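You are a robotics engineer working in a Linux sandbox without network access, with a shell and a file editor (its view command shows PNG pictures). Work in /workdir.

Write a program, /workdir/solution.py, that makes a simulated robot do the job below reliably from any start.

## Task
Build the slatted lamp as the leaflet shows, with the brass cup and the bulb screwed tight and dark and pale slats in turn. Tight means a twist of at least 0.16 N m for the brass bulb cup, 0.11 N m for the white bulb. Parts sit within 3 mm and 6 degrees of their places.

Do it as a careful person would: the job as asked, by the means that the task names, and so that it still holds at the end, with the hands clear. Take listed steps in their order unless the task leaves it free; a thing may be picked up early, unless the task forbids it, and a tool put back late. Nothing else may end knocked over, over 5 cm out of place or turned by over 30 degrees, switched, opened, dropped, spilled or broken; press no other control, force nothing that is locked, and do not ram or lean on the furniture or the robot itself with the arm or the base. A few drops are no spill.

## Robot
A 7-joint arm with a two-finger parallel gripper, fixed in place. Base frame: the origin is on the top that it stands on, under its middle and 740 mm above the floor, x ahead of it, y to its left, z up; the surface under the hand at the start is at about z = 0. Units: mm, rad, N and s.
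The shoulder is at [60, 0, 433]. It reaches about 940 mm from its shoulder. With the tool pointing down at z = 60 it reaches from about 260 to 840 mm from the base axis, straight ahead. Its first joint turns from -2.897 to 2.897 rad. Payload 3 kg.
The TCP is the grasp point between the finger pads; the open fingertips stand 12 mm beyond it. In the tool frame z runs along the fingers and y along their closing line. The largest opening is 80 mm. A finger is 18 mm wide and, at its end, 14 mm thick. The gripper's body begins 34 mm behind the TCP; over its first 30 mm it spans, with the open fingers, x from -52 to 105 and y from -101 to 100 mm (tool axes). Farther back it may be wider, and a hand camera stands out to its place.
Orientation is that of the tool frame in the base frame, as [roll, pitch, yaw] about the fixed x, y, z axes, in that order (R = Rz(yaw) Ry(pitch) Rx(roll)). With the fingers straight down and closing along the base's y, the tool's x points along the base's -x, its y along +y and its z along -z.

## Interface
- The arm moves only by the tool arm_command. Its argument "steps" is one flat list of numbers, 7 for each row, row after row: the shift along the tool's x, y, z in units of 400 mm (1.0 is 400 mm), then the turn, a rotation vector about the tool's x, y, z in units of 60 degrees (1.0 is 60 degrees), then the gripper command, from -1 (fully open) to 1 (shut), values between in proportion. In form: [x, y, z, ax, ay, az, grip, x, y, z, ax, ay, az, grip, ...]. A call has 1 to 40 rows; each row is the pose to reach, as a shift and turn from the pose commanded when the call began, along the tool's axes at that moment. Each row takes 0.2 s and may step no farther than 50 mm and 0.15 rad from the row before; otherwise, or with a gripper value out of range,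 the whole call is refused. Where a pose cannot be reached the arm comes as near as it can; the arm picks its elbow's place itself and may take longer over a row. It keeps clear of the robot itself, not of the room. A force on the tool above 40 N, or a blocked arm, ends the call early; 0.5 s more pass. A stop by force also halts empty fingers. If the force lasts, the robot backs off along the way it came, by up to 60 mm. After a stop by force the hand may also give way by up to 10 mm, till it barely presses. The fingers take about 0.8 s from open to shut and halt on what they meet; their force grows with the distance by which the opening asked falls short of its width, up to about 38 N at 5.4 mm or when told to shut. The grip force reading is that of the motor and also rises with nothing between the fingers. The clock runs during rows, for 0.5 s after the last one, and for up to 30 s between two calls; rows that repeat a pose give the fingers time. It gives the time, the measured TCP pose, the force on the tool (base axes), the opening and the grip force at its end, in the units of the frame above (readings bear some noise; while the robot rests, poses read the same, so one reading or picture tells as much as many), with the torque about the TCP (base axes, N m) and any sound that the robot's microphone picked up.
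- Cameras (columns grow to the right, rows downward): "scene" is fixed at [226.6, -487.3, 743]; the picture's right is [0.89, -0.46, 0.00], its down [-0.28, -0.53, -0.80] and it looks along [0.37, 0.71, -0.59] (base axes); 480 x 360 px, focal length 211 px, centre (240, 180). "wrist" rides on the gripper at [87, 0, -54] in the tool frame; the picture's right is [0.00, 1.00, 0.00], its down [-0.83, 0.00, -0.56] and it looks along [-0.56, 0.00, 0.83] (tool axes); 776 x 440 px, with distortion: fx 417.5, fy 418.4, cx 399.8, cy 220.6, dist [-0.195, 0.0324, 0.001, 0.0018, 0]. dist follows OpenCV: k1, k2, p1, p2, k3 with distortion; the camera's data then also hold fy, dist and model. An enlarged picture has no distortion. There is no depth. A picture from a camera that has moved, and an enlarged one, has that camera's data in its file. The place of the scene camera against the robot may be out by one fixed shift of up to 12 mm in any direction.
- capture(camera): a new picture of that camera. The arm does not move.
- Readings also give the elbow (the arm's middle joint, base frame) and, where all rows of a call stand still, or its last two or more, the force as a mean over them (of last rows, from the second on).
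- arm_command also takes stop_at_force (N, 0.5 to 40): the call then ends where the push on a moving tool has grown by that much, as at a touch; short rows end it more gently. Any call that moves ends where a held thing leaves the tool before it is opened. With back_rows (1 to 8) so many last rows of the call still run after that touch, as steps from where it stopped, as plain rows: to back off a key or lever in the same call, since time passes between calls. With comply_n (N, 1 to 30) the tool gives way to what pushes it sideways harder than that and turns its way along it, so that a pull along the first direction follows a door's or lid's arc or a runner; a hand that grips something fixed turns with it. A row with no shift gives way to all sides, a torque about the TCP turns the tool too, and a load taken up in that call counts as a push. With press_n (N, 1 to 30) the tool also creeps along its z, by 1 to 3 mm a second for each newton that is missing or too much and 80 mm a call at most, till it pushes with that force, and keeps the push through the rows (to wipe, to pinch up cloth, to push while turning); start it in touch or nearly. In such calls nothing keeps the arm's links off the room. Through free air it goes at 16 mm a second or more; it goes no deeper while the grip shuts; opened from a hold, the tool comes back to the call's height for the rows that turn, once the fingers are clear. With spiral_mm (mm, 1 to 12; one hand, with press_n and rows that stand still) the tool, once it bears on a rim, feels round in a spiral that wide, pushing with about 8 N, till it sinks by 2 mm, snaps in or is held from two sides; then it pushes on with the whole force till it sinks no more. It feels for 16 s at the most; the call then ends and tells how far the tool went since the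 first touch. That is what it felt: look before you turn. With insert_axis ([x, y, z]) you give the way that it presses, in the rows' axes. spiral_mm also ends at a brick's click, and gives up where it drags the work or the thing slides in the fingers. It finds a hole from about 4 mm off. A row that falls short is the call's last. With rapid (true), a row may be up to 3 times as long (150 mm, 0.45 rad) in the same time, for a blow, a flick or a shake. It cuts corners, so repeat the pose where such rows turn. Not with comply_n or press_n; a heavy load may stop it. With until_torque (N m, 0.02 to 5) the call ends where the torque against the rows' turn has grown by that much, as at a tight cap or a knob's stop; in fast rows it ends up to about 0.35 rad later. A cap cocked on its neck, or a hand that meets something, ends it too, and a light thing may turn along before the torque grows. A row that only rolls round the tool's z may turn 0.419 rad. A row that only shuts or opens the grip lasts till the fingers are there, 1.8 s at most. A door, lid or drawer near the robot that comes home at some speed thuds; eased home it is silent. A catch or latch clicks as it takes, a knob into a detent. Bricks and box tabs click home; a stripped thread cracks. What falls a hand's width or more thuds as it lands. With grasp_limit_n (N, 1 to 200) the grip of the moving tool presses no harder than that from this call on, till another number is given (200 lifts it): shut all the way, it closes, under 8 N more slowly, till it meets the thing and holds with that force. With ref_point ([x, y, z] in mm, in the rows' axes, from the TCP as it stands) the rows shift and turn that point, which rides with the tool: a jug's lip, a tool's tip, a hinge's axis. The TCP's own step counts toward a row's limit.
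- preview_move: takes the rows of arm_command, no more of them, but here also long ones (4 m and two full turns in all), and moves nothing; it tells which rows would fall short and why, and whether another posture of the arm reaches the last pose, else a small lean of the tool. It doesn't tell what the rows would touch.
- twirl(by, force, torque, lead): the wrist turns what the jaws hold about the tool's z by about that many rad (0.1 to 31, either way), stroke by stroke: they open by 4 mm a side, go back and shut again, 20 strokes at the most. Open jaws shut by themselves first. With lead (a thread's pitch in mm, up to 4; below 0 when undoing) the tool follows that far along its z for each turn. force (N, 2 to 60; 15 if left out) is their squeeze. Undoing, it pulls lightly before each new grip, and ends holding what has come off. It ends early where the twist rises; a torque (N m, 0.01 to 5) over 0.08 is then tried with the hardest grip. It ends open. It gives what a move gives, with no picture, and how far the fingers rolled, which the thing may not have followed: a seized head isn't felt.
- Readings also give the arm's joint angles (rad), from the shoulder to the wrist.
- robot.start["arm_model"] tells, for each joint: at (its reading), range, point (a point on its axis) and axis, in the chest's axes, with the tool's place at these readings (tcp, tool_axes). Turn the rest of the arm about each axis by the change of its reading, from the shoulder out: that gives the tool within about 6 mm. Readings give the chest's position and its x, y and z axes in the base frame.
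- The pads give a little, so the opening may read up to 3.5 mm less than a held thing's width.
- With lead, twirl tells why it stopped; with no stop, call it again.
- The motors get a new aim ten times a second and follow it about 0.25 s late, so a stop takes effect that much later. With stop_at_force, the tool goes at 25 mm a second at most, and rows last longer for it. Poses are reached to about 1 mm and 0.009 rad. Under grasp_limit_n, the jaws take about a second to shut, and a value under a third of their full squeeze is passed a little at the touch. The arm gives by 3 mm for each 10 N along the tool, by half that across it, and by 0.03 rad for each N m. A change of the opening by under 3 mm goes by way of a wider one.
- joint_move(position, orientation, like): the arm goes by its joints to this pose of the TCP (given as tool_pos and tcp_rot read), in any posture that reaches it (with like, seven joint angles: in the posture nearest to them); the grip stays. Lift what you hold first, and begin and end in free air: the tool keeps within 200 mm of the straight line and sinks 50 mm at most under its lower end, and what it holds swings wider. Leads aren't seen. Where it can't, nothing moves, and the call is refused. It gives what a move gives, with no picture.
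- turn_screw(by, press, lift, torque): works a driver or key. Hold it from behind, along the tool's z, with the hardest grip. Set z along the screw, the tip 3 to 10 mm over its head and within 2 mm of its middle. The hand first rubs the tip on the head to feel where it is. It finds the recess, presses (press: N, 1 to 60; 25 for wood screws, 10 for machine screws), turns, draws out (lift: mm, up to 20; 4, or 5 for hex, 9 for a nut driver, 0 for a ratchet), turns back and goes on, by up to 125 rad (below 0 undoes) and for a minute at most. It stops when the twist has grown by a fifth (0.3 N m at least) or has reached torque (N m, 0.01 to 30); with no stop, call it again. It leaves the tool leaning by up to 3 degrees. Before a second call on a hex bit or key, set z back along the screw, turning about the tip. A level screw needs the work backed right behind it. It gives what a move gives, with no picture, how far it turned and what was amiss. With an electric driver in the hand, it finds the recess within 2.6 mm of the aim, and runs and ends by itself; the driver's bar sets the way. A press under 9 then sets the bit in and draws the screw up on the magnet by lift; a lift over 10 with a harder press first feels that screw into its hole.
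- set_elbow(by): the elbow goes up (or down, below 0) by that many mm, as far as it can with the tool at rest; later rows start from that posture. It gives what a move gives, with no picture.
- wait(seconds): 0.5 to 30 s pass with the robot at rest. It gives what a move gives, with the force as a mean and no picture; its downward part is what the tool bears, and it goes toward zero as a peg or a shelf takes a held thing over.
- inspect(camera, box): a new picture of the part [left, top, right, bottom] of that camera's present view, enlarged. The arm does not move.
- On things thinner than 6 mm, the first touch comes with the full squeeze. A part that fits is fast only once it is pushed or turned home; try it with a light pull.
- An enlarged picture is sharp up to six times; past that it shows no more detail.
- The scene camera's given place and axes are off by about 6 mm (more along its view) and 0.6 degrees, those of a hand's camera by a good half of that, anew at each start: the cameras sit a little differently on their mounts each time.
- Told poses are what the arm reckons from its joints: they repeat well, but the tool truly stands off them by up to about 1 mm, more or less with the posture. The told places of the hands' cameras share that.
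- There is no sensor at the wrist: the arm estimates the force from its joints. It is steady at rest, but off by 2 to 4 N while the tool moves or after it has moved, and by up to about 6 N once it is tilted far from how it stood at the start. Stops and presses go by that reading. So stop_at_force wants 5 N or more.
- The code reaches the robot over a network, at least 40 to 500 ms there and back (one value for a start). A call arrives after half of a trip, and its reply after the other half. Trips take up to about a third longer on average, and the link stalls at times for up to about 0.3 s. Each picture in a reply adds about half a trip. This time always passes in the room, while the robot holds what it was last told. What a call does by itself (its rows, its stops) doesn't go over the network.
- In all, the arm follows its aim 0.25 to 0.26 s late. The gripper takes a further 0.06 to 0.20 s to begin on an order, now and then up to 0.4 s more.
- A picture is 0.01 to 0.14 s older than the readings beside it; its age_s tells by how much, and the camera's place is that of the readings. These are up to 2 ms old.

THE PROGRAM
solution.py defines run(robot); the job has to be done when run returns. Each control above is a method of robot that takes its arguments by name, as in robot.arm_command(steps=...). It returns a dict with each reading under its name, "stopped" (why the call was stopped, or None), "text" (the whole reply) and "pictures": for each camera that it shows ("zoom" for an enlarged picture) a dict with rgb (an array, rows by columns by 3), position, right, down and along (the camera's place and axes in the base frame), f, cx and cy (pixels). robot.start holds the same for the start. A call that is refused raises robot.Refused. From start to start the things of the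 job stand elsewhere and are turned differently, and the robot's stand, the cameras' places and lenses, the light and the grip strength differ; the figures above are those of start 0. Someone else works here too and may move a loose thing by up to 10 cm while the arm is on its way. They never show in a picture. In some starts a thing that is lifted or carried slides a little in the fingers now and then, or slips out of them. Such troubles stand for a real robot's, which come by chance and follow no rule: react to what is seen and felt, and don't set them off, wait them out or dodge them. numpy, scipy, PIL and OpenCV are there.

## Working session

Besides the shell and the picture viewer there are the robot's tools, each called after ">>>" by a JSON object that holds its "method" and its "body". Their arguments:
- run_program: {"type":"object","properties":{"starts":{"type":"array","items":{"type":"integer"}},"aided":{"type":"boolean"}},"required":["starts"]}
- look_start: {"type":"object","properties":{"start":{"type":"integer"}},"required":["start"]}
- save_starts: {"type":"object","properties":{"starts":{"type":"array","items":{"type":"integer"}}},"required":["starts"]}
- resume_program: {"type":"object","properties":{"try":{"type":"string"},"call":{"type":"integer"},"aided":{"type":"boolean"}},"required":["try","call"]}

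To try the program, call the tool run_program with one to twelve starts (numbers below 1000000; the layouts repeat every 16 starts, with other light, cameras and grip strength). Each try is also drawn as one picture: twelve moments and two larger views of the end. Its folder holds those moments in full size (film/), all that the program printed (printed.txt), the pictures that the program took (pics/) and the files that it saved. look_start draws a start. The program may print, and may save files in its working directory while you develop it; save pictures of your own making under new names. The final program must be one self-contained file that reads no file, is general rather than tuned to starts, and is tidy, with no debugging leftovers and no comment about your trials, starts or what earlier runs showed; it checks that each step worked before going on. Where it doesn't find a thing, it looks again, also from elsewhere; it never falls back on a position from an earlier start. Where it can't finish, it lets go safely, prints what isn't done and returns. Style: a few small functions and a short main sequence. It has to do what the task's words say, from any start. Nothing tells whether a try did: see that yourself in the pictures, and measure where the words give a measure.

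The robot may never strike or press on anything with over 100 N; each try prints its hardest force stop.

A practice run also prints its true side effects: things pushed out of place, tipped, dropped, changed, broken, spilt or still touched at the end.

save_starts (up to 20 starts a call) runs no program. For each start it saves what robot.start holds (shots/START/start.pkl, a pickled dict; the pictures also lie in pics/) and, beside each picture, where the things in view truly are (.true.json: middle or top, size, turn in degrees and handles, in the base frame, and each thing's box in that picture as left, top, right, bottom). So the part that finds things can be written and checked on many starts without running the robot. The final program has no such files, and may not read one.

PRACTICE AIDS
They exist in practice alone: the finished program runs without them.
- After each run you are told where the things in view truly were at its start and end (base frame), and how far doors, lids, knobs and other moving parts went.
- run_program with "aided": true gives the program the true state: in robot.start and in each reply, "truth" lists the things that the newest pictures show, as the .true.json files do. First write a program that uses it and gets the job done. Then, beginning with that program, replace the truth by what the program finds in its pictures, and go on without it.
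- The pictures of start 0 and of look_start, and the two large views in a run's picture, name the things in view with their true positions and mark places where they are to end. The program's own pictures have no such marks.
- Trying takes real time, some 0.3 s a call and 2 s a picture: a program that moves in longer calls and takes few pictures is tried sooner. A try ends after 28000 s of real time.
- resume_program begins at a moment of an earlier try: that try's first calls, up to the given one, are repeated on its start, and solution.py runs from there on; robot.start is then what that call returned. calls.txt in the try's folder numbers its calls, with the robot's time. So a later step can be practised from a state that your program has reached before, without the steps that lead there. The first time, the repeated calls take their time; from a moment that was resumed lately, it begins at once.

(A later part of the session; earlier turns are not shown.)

```bash
cd /workdir && ls && ls src dev runs && wc -l src/*.py && cat src/a_model.py
```

```text
dev
pics
runs
shots
solution.py
src
src_old
start0
dev:
a.png
aid.py
b.png
base.py
box.py
build.sh
cal.pkl
cal.py
cov.py
dbg.py
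drop.py
ed.py
f0.png
f1.png
fake.py
fal.py
hold.py
hold2.py
kin.py
leaf.py
lg.py
par.sh
prof.py
prof_old.pkl
s.png
sheet.py
surv.py
t.py
t2.py
util.py
vz.py
w.png

runs:
002_start1
003_start8
004_start2
005_start0
006_start2
007_start2
008_start2
009_start2
010_start2
011_start16
011_start17
011_start18
011_start19
011_start20
011_start21
011_start22
011_start23
012_start24
012_start25
012_start26
012_start27
012_start28
012_start29
012_start30
012_start31
012_start33
012_start36
013_start33
014_start33
015_start1
015_start16
016_start10
017_start10
017_start3
018_start3
019_start33
019_start41
019_start42
019_start44
021_start33
021_start65
022_start33
023_start33
024_start33
025_start33
026_start33
027_start2
028_start160
028_start161
028_start163
028_start164
028_start165
028_start166
028_start167
028_start168
028_start169
028_start170
028_start171
028_start172
029_start173
029_start174
029_start175
029_start182
030_start200
030_start201
030_start204
030_start206
031_start201
031_start204
031_start208
031_start209
031_start211
031_start212
031_start213
031_start216
031_start218
031_start219
031_start222
031_start223
032_start213
033_start219
034_start219
035_start201
035_start208
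035_start212
035_start223
035_start225
035_start226
035_start227
035_start230
035_start231
035_start234
035_start236
035_start237

src:
a_model.py
b_vision.py
c_arm.py
d_bench.py
e_job.py
  283 src/a_model.py
  313 src/b_vision.py
  154 src/c_arm.py
  272 src/d_bench.py
  336 src/e_job.py
 1358 total
"""Builds the slatted lamp: beads and hub on the rod, cup and bulb screwed tight, slats in turn.

Lengths are in mm, angles in rad, poses are 4 x 4 matrices in the base frame.
"""
from copy import copy
from itertools import permutations

import cv2
import numpy as np
from numpy.linalg import inv, norm
from scipy.linalg import block_diag
from scipy.ndimage import gaussian_filter, gaussian_filter1d, maximum_filter
from scipy.spatial import ConvexHull
from scipy.spatial.transform import Rotation

# ---------------------------------------------------------------- geometry

UP = np.array([0., 0, 1])
DOWN = np.diag([-1., 1, -1, 1])


def shift(x=0, y=0, z=0):
    """Translations; the arguments may be arrays."""
    offset = np.stack(np.broadcast_arrays(x, y, z), -1)
    pose = np.tile(np.eye(4), offset.shape[:-1] + (1, 1))
    pose[..., :3, 3] = offset
    return pose


def turn(x=0, y=0, z=0):
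    """Rotations by a rotation vector; the arguments may be arrays."""
    vector = np.stack(np.broadcast_arrays(x, y, z), -1).astype(float)
    pose = np.tile(np.eye(4), vector.shape[:-1] + (1, 1))
    pose[..., :3, :3] = Rotation.from_rotvec(vector.reshape(-1, 3)).as_matrix().reshape(vector.shape + (3,))
    return pose


def rotvec(pose):
    return Rotation.from_matrix(pose[..., :3, :3]).as_rotvec()


def apply(pose, points):
    return points @ np.swapaxes(pose[..., :3, :3], -1, -2) + pose[..., None, :3, 3]


def tilt(tool):
    """The angle between the fingers and straight down."""
    return np.arccos(np.clip(-tool[..., 2, 2], -1, 1))


def levelled(pose):
    """The pose turned about its y till its z is as near to straight up as it gets."""
    return pose @ turn(y=np.arctan2(pose[..., 2, 0], pose[..., 2, 2]))


def grid(*axes):
    return [values.ravel() for values in np.meshgrid(*axes)]


# ---------------------------------------------------------------- the parts and the bench

# Things as stacks of convex pieces. A level of a piece is (height, radius) or (height, half length, half width).
PROFILES = {
    'foot': [[(0, 66), (5, 70), (20, 70), (28, 62)], [(28, 35.5), (30.5, 35.5), (34, 33)],
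             [(34, 4.8), (185.5, 4.8), (187.6, 3.8)]],
    'cone': [[(0, 26), (1.7, 28), (9.5, 28), (26.3, 16.5), (27, 15)]],
    'ball': [[(0, 12), (6, 20), (15, 24.5), (25, 24.5), (34, 20), (40, 12)]],
    'disc': [[(0, 21.7), (3, 25), (13, 25), (16, 21.7)]],
    'spool': [[(0, 18), (2, 20), (10, 20), (16, 13)], [(16, 13), (22, 20), (30, 20), (32, 18)]],
    'hub': [[(0, 60), (12, 60)], [(12, 16), (23, 16), (24, 15)]],
    'cup': [[(0, 11.7), (3.2, 15), (47, 15)]],
    'bulb': [[(0, 3.1), (4.9, 6.6), (23.5, 7.2)], [(24.2, 10.7), (36.7, 13.1)],
             [(36.7, 13.1), (45.9, 20), (56.9, 22.6), (67.9, 20.1), (77.3, 11.7), (80, .1)]],
    'slat': [[(0, 8.7, 2), (2, 10, 3), (12, 10, 3)], [(12, 15, 4), (104, 15, 4), (112, 11, 4), (115, 4, 4)]],
    'rack': [[(0, 125, 60), (17, 125, 60)]],
    'block': [[(0, 25, 25), (27, 25, 25)]],
    'leaflet': [[(0, 220, 1), (300, 220, 1)]],
    'finger': [[(-40, 12, 15), (13, 11, 8)]],
    'plate': [[(60, 172.5, 170), (100, 172.5, 170)]],
    'trunk': [[(100, 100, 75), (480, 70, 65)]],
}
BORES = {'cone': 5.9, 'ball': 5.9, 'disc': 5.9, 'spool': 5.9, 'hub': 5.9, 'cup': 7.2}
TENON = 12   # how deep a slat goes into its slot
HUB_SLOTS = turn(z=np.arange(8) * np.pi / 4) @ shift(48) @ turn(z=np.pi / 2)
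RACK_SLOTS = shift(np.tile([-90, -30, 30, 90], 2), np.repeat([-35, 35], 4), 5)
MAT = np.array([(-865, -495), (405, 325)])   # two corners of the bench's mat, in the rack's frame
ORDER = ['oak foot', 'walnut cone', 'maple ball', 'red disc', 'cherry spool', 'birch hub', 'brass cup', 'white bulb',
         *['walnut slat'] * 4, *['maple slat'] * 4]
# The height of each part's lower end in the finished lamp.
SEATS = {'foot': 0, 'cone': 34, 'ball': 61, 'disc': 101, 'spool': 117, 'hub': 149, 'cup': 173, 'bulb': 197, 'slat': 149}
# Where each part can be held: its width there, and the heights over its lower end, the best first.
HOLDS = {'foot': (10, 158), 'cone': (56, 12), 'ball': (49, 20, 29), 'disc': (50, 12, 18), 'spool': (40, 18, 34),
         'hub': (32, 24), 'cup': (30, 34, 44, 53), 'bulb': (44, 59), 'slat': (8, 102)}
THREADS = {'cup': (5, 1.5, .16), 'bulb': (8, 2.8, .11)}   # length, pitch, and the least twist that is tight (N m)


def section(z, x, y=None):
    """The corners of a level, anticlockwise."""
    if y is not None:
        return np.array([(x, y, z), (-x, y, z), (-x, -y, z), (x, -y, z)], float)
    angle = np.arange(48) * np.pi / 24
    return np.column_stack([x * np.cos(angle), x * np.sin(angle), np.full(48, z)])


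def edges(sections):
    """The outer edges of a stack of sections in short bits: rows of middle, direction and the two faces' normals."""
    around, along = np.roll(sections, -1, 1) - sections, sections[1:] - sections[:-1]
    faces = np.cross(around[:-1] + around[1:], along)
    faces /= norm(faces, axis=2, keepdims=True)
    rows = np.vstack([np.stack([sections[1:-1], around[1:-1], faces[:-1], faces[1:]], 2),
                      np.stack([sections[:-1], along, faces, np.roll(faces, 1, 1)], 2)]).reshape(-1, 4, 3)
    bits = []
    for start, vector, *normals in rows[np.sum(np.cross(rows[:, 2], rows[:, 3]) * rows[:, 1], 1) < -1e-6]:
        count = int(norm(vector) / 5) + 1
        bits += [(start + vector * (i + .5) / count, vector / count, *normals) for i in range(count)]
    return np.array(bits)


def contours(bits, eyes):
    """Which bits of edge are outlines, and which are creases, for eyes given in the same frame."""
    middles, _, first, second = bits.transpose(1, 0, 2)
    one, other = (eyes @ normal.T > np.sum(normal * middles, 1) for normal in (first, second))
    return one ^ other, one & other & (np.sum(first * second, 1) < .5)


class Part:
    """A thing on the bench: its shape, and its pose as last seen."""

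    def __init__(self, name, pose=None):
        self.name, self.pose, self.seat = name, pose, None   # seat: its pose on the foot, once it is mounted
        self.mounted = self.done = self.lost = False
        self.colour, self.kind = name.split()
        kind = self.kind
        self.pieces = [np.vstack([section(*level) for level in piece]) for piece in PROFILES[kind]]
        self.planes = [np.unique(ConvexHull(piece).equations.round(4), axis=0) for piece in self.pieces]
        self.points = np.vstack(self.pieces)
        self.height = self.points[:, 2].max()
        self.round = len(PROFILES[kind][0][0]) == 2
        self.middle = UP * {'foot': 20, 'hub': 8, 'bulb': 52}.get(kind, self.height / 2)
        self.width, *self.holds = HOLDS.get(kind, (0,))
        levels = list(dict.fromkeys(sum(PROFILES[kind], [])))
        bore = (BORES.get(kind, .01),) * (len(levels[0]) - 1)
        levels = [(0, *bore), *levels, (self.height, *bore)]
        if kind in BORES:
            levels = [(3, *bore), *levels, (self.height - 3, *bore)]
        self.edges = edges(np.array([section(*level) for level in levels]))
        if kind in ('hub', 'rack'):
            slots = HUB_SLOTS if kind == 'hub' else RACK_SLOTS
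            rim = np.array([section(TENON, 12, 5), section(TENON, 10.3, 3.3), section(TENON - 3, 10.3, 3.3)])
            self.edges = np.vstack([self.edges, *(edges(apply(slot, rim)) for slot in slots)])
        self.skin = self.edges[np.linspace(0, len(self.edges) - 1, 150).astype(int), 0]

    @property
    def centre(self):
        return apply(self.pose, self.middle)[0]

    def hides(self, points, eye, margin):
        """Whether the part, grown by the margin, stands between each point and the eye."""
        local, hidden = apply(inv(self.pose), np.vstack([points, eye])), np.zeros(len(points), bool)
        for planes in self.planes:
            outside = local @ planes[:, :3].T + planes[:, 3] - margin
            near, far = outside[:-1], outside[-1]
            cut = near / (near - far + 1e-9)
            enters = np.where(near > 0, np.where(far > 0, 2, cut), 0).max(1)
            hidden |= enters < np.where(far > 0, cut, 1).min(1)
        return hidden

    def solids(self):
        boxes = [(piece.min(0), piece.max(0)) for piece in self.pieces]
        if not self.round:
            return [(self.pose, low, high, 0) for low, high in boxes]
        return [(self.pose, low * UP, high * UP, high[0]) for low, high in boxes]


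STAND = [Part('black plate', shift(-32.5, 40)), Part('white trunk', shift(40))]   # as it blocks the camera's sight
# A solid is (frame, low corner, high corner, radius by which it is widened in the frame's x and y).
ROBOT_SOLIDS = [
    (shift(), (-205, -130, 60), (140, 210, 100), 0),      # the stand's plate
    (shift(-175, 172), (0, 0, 0), (0, 0, 1500), 35),      # its post
    (shift(), (0, 0, 100), (60, 0, 230), 80),             # the arm's foot
    (shift(60), (0, 0, 100), (0, 0, 480), 70),            # its first link
]


def distance(points, solids):
    """From each point to the nearest solid; zero inside."""
    nearest = np.full(points.shape[:-1], 1e3)
    for frame, low, high, radius in solids:
        local = (points - frame[:3, 3]) @ frame[:3, :3]
        out = np.maximum(np.maximum(low - local, local - high), 0)
        side = np.maximum(np.hypot(out[..., 0], out[..., 1]) - radius, 0)
        nearest = np.minimum(nearest, np.hypot(side, out[..., 2]))
    return nearest


# ---------------------------------------------------------------- the arm and the hand

def spheres(low, high, radius):
    """Rows of (x, y, z, radius) that fill a box."""
    axes = [np.linspace(a + radius, b - radius, int(np.ceil((b - a - 2 * radius) / (1.3 * radius))) + 1)
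            for a, b in zip(low, high)]
    return np.stack(np.meshgrid(*axes, [radius]), -1).reshape(-1, 4)


HAND = np.vstack([
    spheres((-23, -103, -116), (23, 103, -35), 12),       # body
    spheres((-54, -22, -87), (-31, 22, -47), 8),          # connector
    spheres((74, -17, -89), (113, 17, -51), 12),          # camera
    spheres((25, -8, -108), (85, 8, -78), 8),             # its stalk
    spheres((-46, -94, -162), (46, 106, -105), 26),       # flange
    spheres((-52, -52, -295), (52, 52, -140), 50),        # last link
])
WRIST = section(-207, 110)[::6]   # where the forearm may end when it is nearly in line with the hand


def fingers(opening):
    finger = np.vstack([spheres((-10, 0, -11), (10, 14, 12), 5), spheres((-10, 8, -24), (10, 21, -9), 6.5),
                        spheres((-11, 13, -38), (11, 26, -19), 6.5)])
    finger[:, 1] += opening / 2
    return np.vstack([finger, finger * [1, -1, 1, 1]])


def to_polar(tool):
    """A tool pose as azimuth, reach, height, lean (two angles) and roll, all as seen from the shoulder."""
    x, y, z = tool[:3, 3] - [60, 0, 0]
    azimuth = np.arctan2(y, x)
    frame = turn(z=-azimuth) @ tool @ DOWN
    lean = np.cross(UP, frame[:3, 2]) / np.sinc(tilt(tool) / np.pi)
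    roll = rotvec(turn(*-lean) @ frame)[2]
    return np.array([azimuth, np.hypot(x, y), z, lean[0], lean[1], (roll + 2.35) % (2 * np.pi) - 2.35])


def from_polar(azimuth, reach, z, side=0, inward=0, roll=0):
    return shift(60) @ turn(z=azimuth) @ shift(reach, 0, z) @ turn(side, inward) @ turn(z=roll) @ DOWN


def route(waypoints, step=42):
    """Poses at most one row apart that swing round the shoulder through the waypoints."""
    polar = [to_polar(pose) for pose in waypoints]
    poses = []
    for a, b in zip(polar, polar[1:]):
        fine = from_polar(*np.linspace(a, b, 21).T)
        moves = inv(fine[:-1]) @ fine[1:]
        rows = 20 * max(norm(moves[:, :3, 3], axis=1).max() / step, norm(rotvec(moves), axis=1).max() / (step / 330))
        poses += list(from_polar(*np.linspace(a, b, int(rows) + 2)[1:].T))
    return np.array(poses)


class Chain:
    """The arm's kinematics, from the model that the robot gives."""

    def __init__(self, start):
        model, chest = start['arm_model'], np.array(start['chest position'])
        self.rest, self.axes = np.array(model['at']), np.array(model['axis'])
        self.low, self.high = np.array(model['range']).T
        self.points = model['point'] + chest
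        self.tool = shift(*model['tcp'] + chest)
        self.tool[:3, :3] = np.transpose(model['tool_axes'])

    def forward(self, angles):
        frame, points, axes = np.tile(np.eye(4), (len(angles), 1, 1)), [], []
        for point, axis, change in zip(self.points, self.axes, (angles - self.rest).T):
            points.append(frame[:, :3, :3] @ point + frame[:, :3, 3])
            axes.append(frame[:, :3, :3] @ axis)
            frame = frame @ shift(*point) @ turn(*np.outer(axis, change)) @ shift(*-point)
        return frame @ self.tool, np.stack(points, 1), np.stack(axes, 1)

    def solve(self, tools):
        """Joint angles with the elbow up, the joints' places, and whether each pose is reached."""
        angles = np.array([(p[0], .3, 0, 2.1, 0, .7, -p[5]) for p in map(to_polar, tools)])
        # The elbow joint may pass its limit a little: there the robot swings its elbow aside instead.
        low, high = self.low + [.1, .1, .1, .42, .1, .06, .1], self.high + [-.1, -.1, -.1, .075, -.1, -.1, -.1]
        for step in range(40):
            angles = np.clip(angles, low, high)
            now, points, axes = self.forward(angles)
            error = np.hstack([(tools - now)[:, :3, 3] / 300, rotvec(tools @ inv(now))])[..., None]
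            jacobian = np.dstack([np.cross(axes, now[:, None, :3, 3] - points) / 300, axes]).transpose(0, 2, 1)
            inverse = jacobian.transpose(0, 2, 1) @ inv(jacobian @ jacobian.transpose(0, 2, 1) + 1e-3 * np.eye(6))
            upright = (angles * [0, 0, -.2, 0, 0, 0, 0])[..., None] * (step < 30)
            change = (inverse @ (error - jacobian @ upright) + upright)[..., 0]
            angles = angles + change / np.maximum(1, np.abs(change).max(1, keepdims=True) / .4)
        return angles, points, norm(error[..., 0], axis=1) < .003
```

```bash
cd /workdir && cat src/b_vision.py
```

```text
# ---------------------------------------------------------------- seeing

# Colours against the mat's, as log(red / green), log(green / blue) and log(green): their means and spreads.
COLOURS = {
    'mat': ((0, 0, 0), (.06, .06, .45)),
    'oak': ((.34, .43, .25), (.06, .12, .35)),
    'walnut': ((.5, .55, -.7), (.14, .3, .45)),
    'maple': ((.19, .18, .4), (.06, .1, .4)),
    'red': ((1, .6, -.7), (.3, .35, .5)),
    'cherry': ((.6, .62, -.25), (.1, .25, .35)),
    'birch': ((.3, .25, .42), (.06, .1, .35)),
    'brass': ((.28, 1.35, -.3), (.1, .45, .45)),
    'wooden': ((.27, .35, 0), (.14, .25, .6)),
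    'white': ((.09, -.04, .65), (.05, .05, .4)),
}
STEP = .5   # pixels between the readings across an edge


class View:
    """A picture of the wrist camera, as maps of colour and of edges."""

    def __init__(self, picture, hand, correction):
        self.robot, self.told = hand + STAND, shift(*picture['position'])
        self.told[:3, :3] = Rotation.from_matrix(np.transpose([picture[k] for k in ('right', 'down', 'along')])).as_matrix()
        self.camera, self.lens = self.told @ correction, np.array(picture['dist'][:4])
        self.focal, self.middle = np.array([picture['f'], picture['fy']]), np.array([picture['cx'], picture['cy']]) - .5
        rgb = cv2.GaussianBlur(picture['rgb'].astype(np.float32), (0, 0), .8)
        colour = np.log(rgb + 8) @ np.float32([[1, 0, 0], [-1, 1, 1], [0, -1, 0]])
        self.mat = np.median(colour[colour[..., 0] <= np.percentile(colour[..., 0], 30)], 0)
        self.colour = np.float16(colour)
        tones = rgb @ np.float32([[.33, 1, 0], [.33, -1, .8], [.33, 0, -.8]])
        slope = (cv2.Scharr(tones, -1, 1, 0) + 1j * cv2.Scharr(tones, -1, 0, 1)) / 32
        doubled = np.sum(slope ** 2, 2) / (cv2.GaussianBlur(tones[..., 0], (0, 0), 3) + 20) ** 2
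        # The strength of the edge at each pixel, along twice its normal's angle.
        self.edges = np.dstack([doubled.real, doubled.imag]) / np.sqrt(np.abs(doubled) + 1e-9)[..., None]
        self.broad = np.float16(cv2.GaussianBlur(self.edges / (norm(self.edges, axis=2, keepdims=True) + .04), (0, 0), 1.8))
        self.shades = {}

    def shade(self, name):
        """How much each pixel looks like that colour, from 0 to 1."""
        if name not in self.shades:
            own, mat = (np.exp(-np.sum(((self.colour - self.mat - mean) / spread) ** 2, 2) / 2)
                        for mean, spread in np.float32([COLOURS[name], COLOURS['mat']]))
            self.shades[name] = np.float16(own / (own + mat + .03))
        return self.shades[name]

    @property
    def eye(self):
        return self.camera[:3, 3]

    def pixels(self, points):
        local = (points - self.eye) @ self.camera[:3, :3]
        x, y = np.moveaxis(np.clip(local[..., :2] / np.maximum(local[..., 2:], 1e-3), -3, 3), -1, 0)
        (k1, k2, p1, p2), r2 = self.lens, x * x + y * y
        scale = 1 + k1 * r2 + k2 * r2 * r2
        bent = [x * scale + 2 * p1 * x * y + p2 * (r2 + 2 * x * x), y * scale + 2 * p2 * x * y + p1 * (r2 + 2 * y * y)]
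        return np.stack(bent, -1) * self.focal + self.middle

    def rays(self, pixels):
        flat = cv2.undistortPoints((pixels.reshape(-1, 1, 2) - self.middle) / self.focal, np.eye(3), self.lens)
        return (np.insert(flat[:, 0], 2, 1, 1) @ self.camera[:3, :3].T).reshape(*pixels.shape[:-1], 3)

    def shows(self, pixels):
        return ((pixels > 3) & (pixels < np.array(self.colour.shape[1::-1]) - 4)).all(-1)

    def hidden(self, points, others=()):
        hidden = np.zeros(len(points), bool)
        for other in [*self.robot, *others]:
            hidden |= other.hides(points, self.eye, .7)
        return hidden

    def sees(self, points, others=()):
        seen = self.shows(self.pixels(points))
        seen[seen] = ~self.hidden(points[seen], others)
        return seen

    def read(self, image, pixels):
        x, y = np.moveaxis(np.clip(pixels + .5, 0, np.array(image.shape[1::-1]) - 1).astype(int), -1, 0)
        return np.float32(image[y, x])

    def across(self, middles, directions):
        """For bits of edge: their pixels, their unit normals and their lengths in the picture."""
        start, end = self.pixels(middles - directions / 2), self.pixels(middles + directions / 2)
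        length = norm(end - start, axis=1) + 1e-6
        return (start + end) / 2, (end - start)[:, ::-1] * [1, -1] / length[:, None], length

    def trace(self, part, others, reach):
        """Follows the visible contours of part and looks for edges up to reach pixels to either side.

        For each bit of contour: how far it moves across itself as the part shifts, turns about its centre
        or looks fatter; its length; and how strong an edge lies at each step across it.
        """
        outline, crease = contours(part.edges, apply(inv(part.pose), self.eye[None])[0])
        bits = part.edges[outline | crease] @ part.pose[:3, :3].T
        middles = bits[:, 0] + part.pose[:3, 3]
        seen = self.sees(middles, others) & ~part.hides(middles, self.eye, -.5)
        if not seen.any():
            return np.zeros((0, 7)), np.zeros(0), np.zeros((0, 2 * int(reach / STEP) + 1))
        bits, middles, outline = bits[seen], middles[seen], outline[outline | crease][seen]
        pixels, normals, lengths = self.across(middles, bits[:, 1])
        self.last = middles  # DEV
        moved = self.pixels(middles[:, None] + .1 * np.eye(3)) - self.pixels(middles)[:, None]
        shifts = np.einsum('nij,nj->ni', moved, normals) / .1
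        fatter = outline * np.sign(np.sum(shifts * (bits[:, 2] + bits[:, 3]), 1))
        steps = np.arange(-int(reach / STEP) - 1, int(reach / STEP) + 2) * STEP
        line = (pixels[:, None] + steps[:, None] * normals[:, None]).astype(np.float32)
        found = cv2.remap(self.edges, line, None, cv2.INTER_CUBIC)
        strength = np.einsum('nsk,nk->ns', found, doubled(normals))
        strength = np.maximum(strength - np.abs(np.einsum('nsk,nk->ns', found, doubled(normals)[:, ::-1] * [1, -1])), 0)
        middle = strength[:, 1:-1]
        peaks = np.where((middle > strength[:, :-2]) & (middle >= strength[:, 2:]), middle / (middle + .025), 0)
        return np.column_stack([shifts, np.cross(middles - part.centre, shifts), fatter]), lengths, peaks


def doubled(normals):
    x, y = normals.T
    return np.column_stack([x * x - y * y, 2 * x * y])


def fit(parts, views, others, spread, frame=None):
    """Moves the parts as one onto the edges in the views.

    spread gives the likely shifts and turns in the frame, which is the first part's own if left out.
    Returns the share of the contours that lies on an edge, and the covariance of the shift.
    """
    if not views:
        return 0, None
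    frame = parts[0].pose @ shift(*parts[0].middle) if frame is None else frame
    pivot, spread = frame[:3, 3], np.array([*spread, .5])
    basis = (block_diag(frame[:3, :3], frame[:3, :3], 1) * spread)[:, spread > 0]
    poses, state, dice = [part.pose for part in parts], np.zeros(basis.shape[1]), np.random.default_rng(0)
    for reach, scatter in ((40, (1, .4, .15)), (8, ())):
        traces = []
        for view in views:
            for part in parts:
                moves, lengths, peaks = view.trace(part, [other for other in others if other is not part], reach)
                moves[:, 3:6] += np.cross(part.centre - pivot, moves[:, :3])
                traces.append((moves @ basis, lengths / 30, peaks))
        moves, weights, peaks = (np.concatenate(column) for column in zip(*traces))
        if weights.sum() < 1:
            return 0, None
        steps, traced = (np.arange(peaks.shape[1]) - peaks.shape[1] // 2) * STEP, np.append(state[:-1], 0)
        for size in scatter:
            skip, blur = len(moves) // 600 + 1, np.clip(size * np.sqrt(np.mean(moves ** 2)) / 3, 1, 3) / STEP
            ridges = np.pad(gaussian_filter1d(peaks[::skip], blur, mode='constant') * blur * 2.5, ((0, 0), (1, 1)))
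            trials = state + np.vstack([state * 0, dice.normal(0, size, (1500, len(state)))])
            index = np.clip(np.rint(((trials - traced) @ moves[::skip].T + reach) / STEP) + 1, 0, ridges.shape[1] - 1)
            gains = np.minimum(ridges, 1)[np.arange(len(ridges)), index.astype(int)] @ weights[::skip] * skip
            state = trials[np.argmax(4 * gains - np.sum(trials ** 2, 1) / 2)]
        for blur in (2, 1.5, 1.2, 1, 1, .8, .8, .8):
            pull = peaks ** 2 * np.exp(-((steps - (moves @ (state - traced))[:, None]) / blur) ** 2 / 2)
            trust = 6 * weights * pull.sum(1) / (pull.sum(1) + .15)
            aim = pull @ steps / (pull.sum(1) + 1e-9) + moves @ traced
            normal = moves.T * trust @ moves + np.eye(len(state))
            state = np.linalg.solve(normal, moves.T @ (trust * aim))
        change = basis @ state
        for part, pose in zip(parts, poses):
            part.pose = shift(*pivot + change[:3]) @ turn(*change[3:6]) @ shift(*-pivot) @ pose
    close = np.abs(steps - (moves @ (state - traced))[:, None]) < 1.3
    fit.last = moves, weights, peaks, state  # DEV
    return weights @ np.minimum(2 * (peaks * close).max(1), 1) / weights.sum(), (basis @ inv(normal) @ basis.T)[:3, :3]


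def height_match(part, view, others):
    """The share of part's contours that lies on an edge, counting mainly those that tell its height."""
    moves, lengths, peaks = view.trace(part, others, 1.5)
    weights = lengths * (np.abs(moves[:, 2]) + .03)
    return weights @ np.minimum(2 * peaks.max(1), 1) / (weights.sum() + 1e-6)


def calibrate(parts, views, others, correction):
    """Refines how the camera sits off its told place, such that all views agree on where the parts stand."""
    offset = np.append(correction[:3, 3], rotvec(correction))
    for spread in (5, 4, 3):
        sightings = []
        for view in views:
            view.camera = view.told @ shift(*offset[:3]) @ turn(*offset[3:])
            for index, part in enumerate(parts):
                pose, centre, axes = part.pose, part.centre, view.camera[:3, :3]
                match, doubt = fit([part], [view], others, [spread, spread, spread, 0, 0, .01])
                if match > .7:
                    effect = np.zeros((3, 6 + 2 * len(parts)))
                    effect[:, :6] = np.hstack([-axes, np.cross(centre - view.eye, axes.T).T])
                    effect[:2, 6 + 2 * index:8 + 2 * index] = np.eye(2)
                    weight = inv(np.linalg.cholesky(doubt + .3 ** 2 * np.eye(3)))
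                    sightings.append(weight @ np.column_stack([effect, part.centre - centre]))
                part.pose = pose
        sightings, trust = np.reshape(sightings, (-1, 3, 7 + 2 * len(parts))), np.ones(len(sightings))
        prior = np.diag(1 / np.array([3, 3, 3, .006, .006, .006, *[20] * 2 * len(parts)]))
        prior = np.column_stack([prior, -prior[:, :6] @ offset])
        for _ in range(8):
            rows = np.vstack([*(sightings * trust[:, None, None]), prior])
            change = np.linalg.lstsq(rows[:, :-1], rows[:, -1])[0]
            trust = 1 / np.sqrt(1 + np.sum((sightings @ [*change, -1]) ** 2, 1) / 2)
        offset += change[:6]
        for part, step in zip(parts, change[6:].reshape(-1, 2)):
            part.pose = shift(*step) @ part.pose
    calibrate.last = offset, len(sightings), np.median(norm(sightings @ [*change, -1], axis=1))  # DEV
    for view in views:
        view.camera = view.told @ shift(*offset[:3]) @ turn(*offset[3:])
    return shift(*offset[:3]) @ turn(*offset[3:])


# ---------------------------------------------------------------- searching

def evidence(part, poses, views):
    """How well the views bear out each pose: by edges along its contours with its colour just inside."""
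    lengths = norm(part.edges[:, 1], axis=1)
    bits = part.edges[np.random.default_rng(0).choice(len(lengths), 500 if part.round else 90, p=lengths / lengths.sum())]
    total, count = np.zeros(len(poses)), np.zeros(len(poses))
    centres = apply(poses, part.middle[None])[:, 0]
    for view in views:
        shown = np.flatnonzero(view.shows(view.pixels(apply(poses, bits[:8, 0]))).any(1) & ~view.hidden(centres))
        which, bit = np.nonzero(np.logical_or(*contours(bits, apply(inv(poses[shown]), view.eye[None])[:, 0])))
        which = shown[which]
        middles, directions = (bits[bit, :2] @ poses[which, :3, :3].transpose(0, 2, 1)).transpose(1, 0, 2)
        middles = middles + poses[which, :3, 3]
        pixels, normals, _ = view.across(middles, directions)
        edge = np.maximum(np.sum(view.read(view.broad, pixels) * doubled(normals), 1), 0)
        colour = view.read(view.shade(part.colour), view.pixels(.8 * middles + .2 * centres[which]))
        inside, size = view.shows(pixels), np.bincount(which, minlength=len(poses)) + 1e-6
        total += np.bincount(which, inside * (edge + .05) * (colour + .1), len(poses)) / size
        count += np.bincount(which, inside, len(poses)) / size
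    return total / (count + 1)


def blobs(part, views, height):
    """The places at that height where the views show a patch of the part's colour and size, best first."""
    x, y = np.meshgrid(*[np.arange(-950, 950, 5.)] * 2)
    places, size = np.dstack([x, y, np.full(x.shape, height)]), np.abs(part.points[:, 1]).max() / 5
    own, mat, count = np.zeros((3, *x.shape))
    for view in views:
        pixels = view.pixels(places)
        shown = view.shows(pixels)
        own += shown * view.read(view.shade(part.colour), pixels)
        mat += shown * view.read(view.shade('mat'), pixels)
        count += shown
    own, mat = own / (count + .3), gaussian_filter(mat / (count + .3), size + 12)
    contrast = (gaussian_filter(own, size / 2) - gaussian_filter(own, size * 1.5)) * mat
    peaks = (contrast == maximum_filter(contrast, int(size) + 3)) & (contrast > .005)
    return places[peaks][np.argsort(-contrast[peaks])]


def long_edges(part, views):
    """The ends of straight edges in space that border on the part's colour in all views, best first."""
    rays, ends = [], []
    for view in views:
        tones = (np.clip(60 * view.colour[..., 2] - 100, 0, 255), 255 * view.shade(part.colour))
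        found = [cv2.createLineSegmentDetector().detect(tone.astype(np.uint8))[0] for tone in tones]
        lines = np.vstack([lines.reshape(-1, 2, 2) for lines in found if lines is not None])
        rays.append(view.rays(lines[norm(lines[:, 0] - lines[:, 1], axis=1) > 22].astype(float)))
    for (one, near), (other, far) in permutations(zip(views, rays), 2):
        planes = np.cross(far[:, 0], far[:, 1])
        depths = planes @ (other.eye - one.eye) / (near @ planes.T + 1e-9)
        ends.append((one.eye + depths.transpose(0, 2, 1)[..., None] * near[:, None]).reshape(-1, 2, 3))
    ends = np.concatenate(ends)
    lengths = norm(ends[:, 0] - ends[:, 1], axis=1)
    ends = ends[(lengths > 30) & (lengths < 125) & ((ends[..., 2] > -4) & (ends[..., 2] < 280)).all(1)]
    points = np.linspace(ends[:, 0], ends[:, 1], 12, axis=1).reshape(-1, 3)
    directions = np.repeat(ends[:, 1] - ends[:, 0], 12, 0) / 20
    scores = 0
    for view in views:
        pixels, normals, _ = view.across(points, directions)
        edge = np.maximum(np.sum(view.read(view.broad, pixels) * doubled(normals), 1), 0)
        colour = np.maximum(*(view.read(view.shade(part.colour), pixels + side * normals) for side in (-3, 3)))
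        scores = scores + (view.shows(pixels) * edge * colour).reshape(-1, 12).mean(1)
    return ends[np.argsort(-scores)]


def guesses(part, views, solids):
    """Poses in which a part may have come to lie, going by its colour or by its long edges in the views."""
    if part.round:
        yaw, pitch = grid(np.arange(15) * np.pi / 7.5, np.arange(9) * np.pi / 8)
        spots = np.vstack([blobs(part, views, height)[:6] for height in (12, 25, 38, 52)])
        poses = shift(*spots.T)[:, None] @ turn(z=yaw) @ turn(y=pitch) @ shift(*-part.middle)
        return poses.reshape(-1, 4, 4)
    ends, frames = long_edges(part, views), []
    ends = ends[distance(ends.mean(1), solids) > 0]
    while len(ends) and len(frames) < 25:
        middle, (x, y, z) = ends[0].mean(0), ends[0, 1] - ends[0, 0]
        frames.append(shift(*middle) @ turn(z=np.arctan2(y, x)) @ turn(y=np.arctan2(np.hypot(x, y), z)))
        ends = ends[norm(apply(inv(frames[-1]), ends)[..., :2], axis=2).max(1) > 3]
    flip, roll, side, slide = grid([0, np.pi], np.arange(12) * np.pi / 6, [-4, 4], range(28, 90, 10))
    return (np.reshape(frames, (-1, 1, 4, 4)) @ turn(x=flip) @ turn(z=roll) @ shift(15, side, -slide)).reshape(-1, 4, 4)


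def search(part, riders, seeds, views, others, spread, allowed):
    """The allowed pose near one of the seeds that fits the views best, as (score, pose). The riders sit on part."""
    dice, middle, found = np.random.default_rng(0), shift(*part.middle), [(0, None)]
    for size in (1, .5, 0):
        seeds = seeds[allowed(part, seeds)]
        if not len(seeds):
            return found[0]
        scores = [evidence(part, some, views) for some in np.array_split(seeds, len(seeds) // 600 + 1)]
        seeds = seeds[np.argsort(-np.concatenate(scores))]
        if size:
            moves = (dice.normal(0, size, (20, 6)) * spread).T
            near = seeds[:50, None] @ middle @ shift(*moves[:3]) @ turn(*moves[3:]) @ inv(middle)
            seeds = np.concatenate([seeds[:50], *near])
    group = [copy(one) for one in (part, *riders)]
    for _ in range(3):
        if len(seeds):
            group[0].pose = seeds[0]
            for rider in group[1:]:
                rider.pose = seeds[0] @ rider.seat
            fit(group, views, others + group, spread)
            match, pose = fit(group, views, others + group, np.multiply(spread, .5))[0], group[0].pose
            if allowed(part, pose[None])[0]:
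                found.append((match ** 3 * evidence(part, pose[None], views)[0], pose))
            seeds = seeds[norm(apply(seeds - seeds[0], np.outer([0, 2], part.middle)), axis=2).max(1) > 8]
    return max(found, key=lambda entry: entry[0])
```

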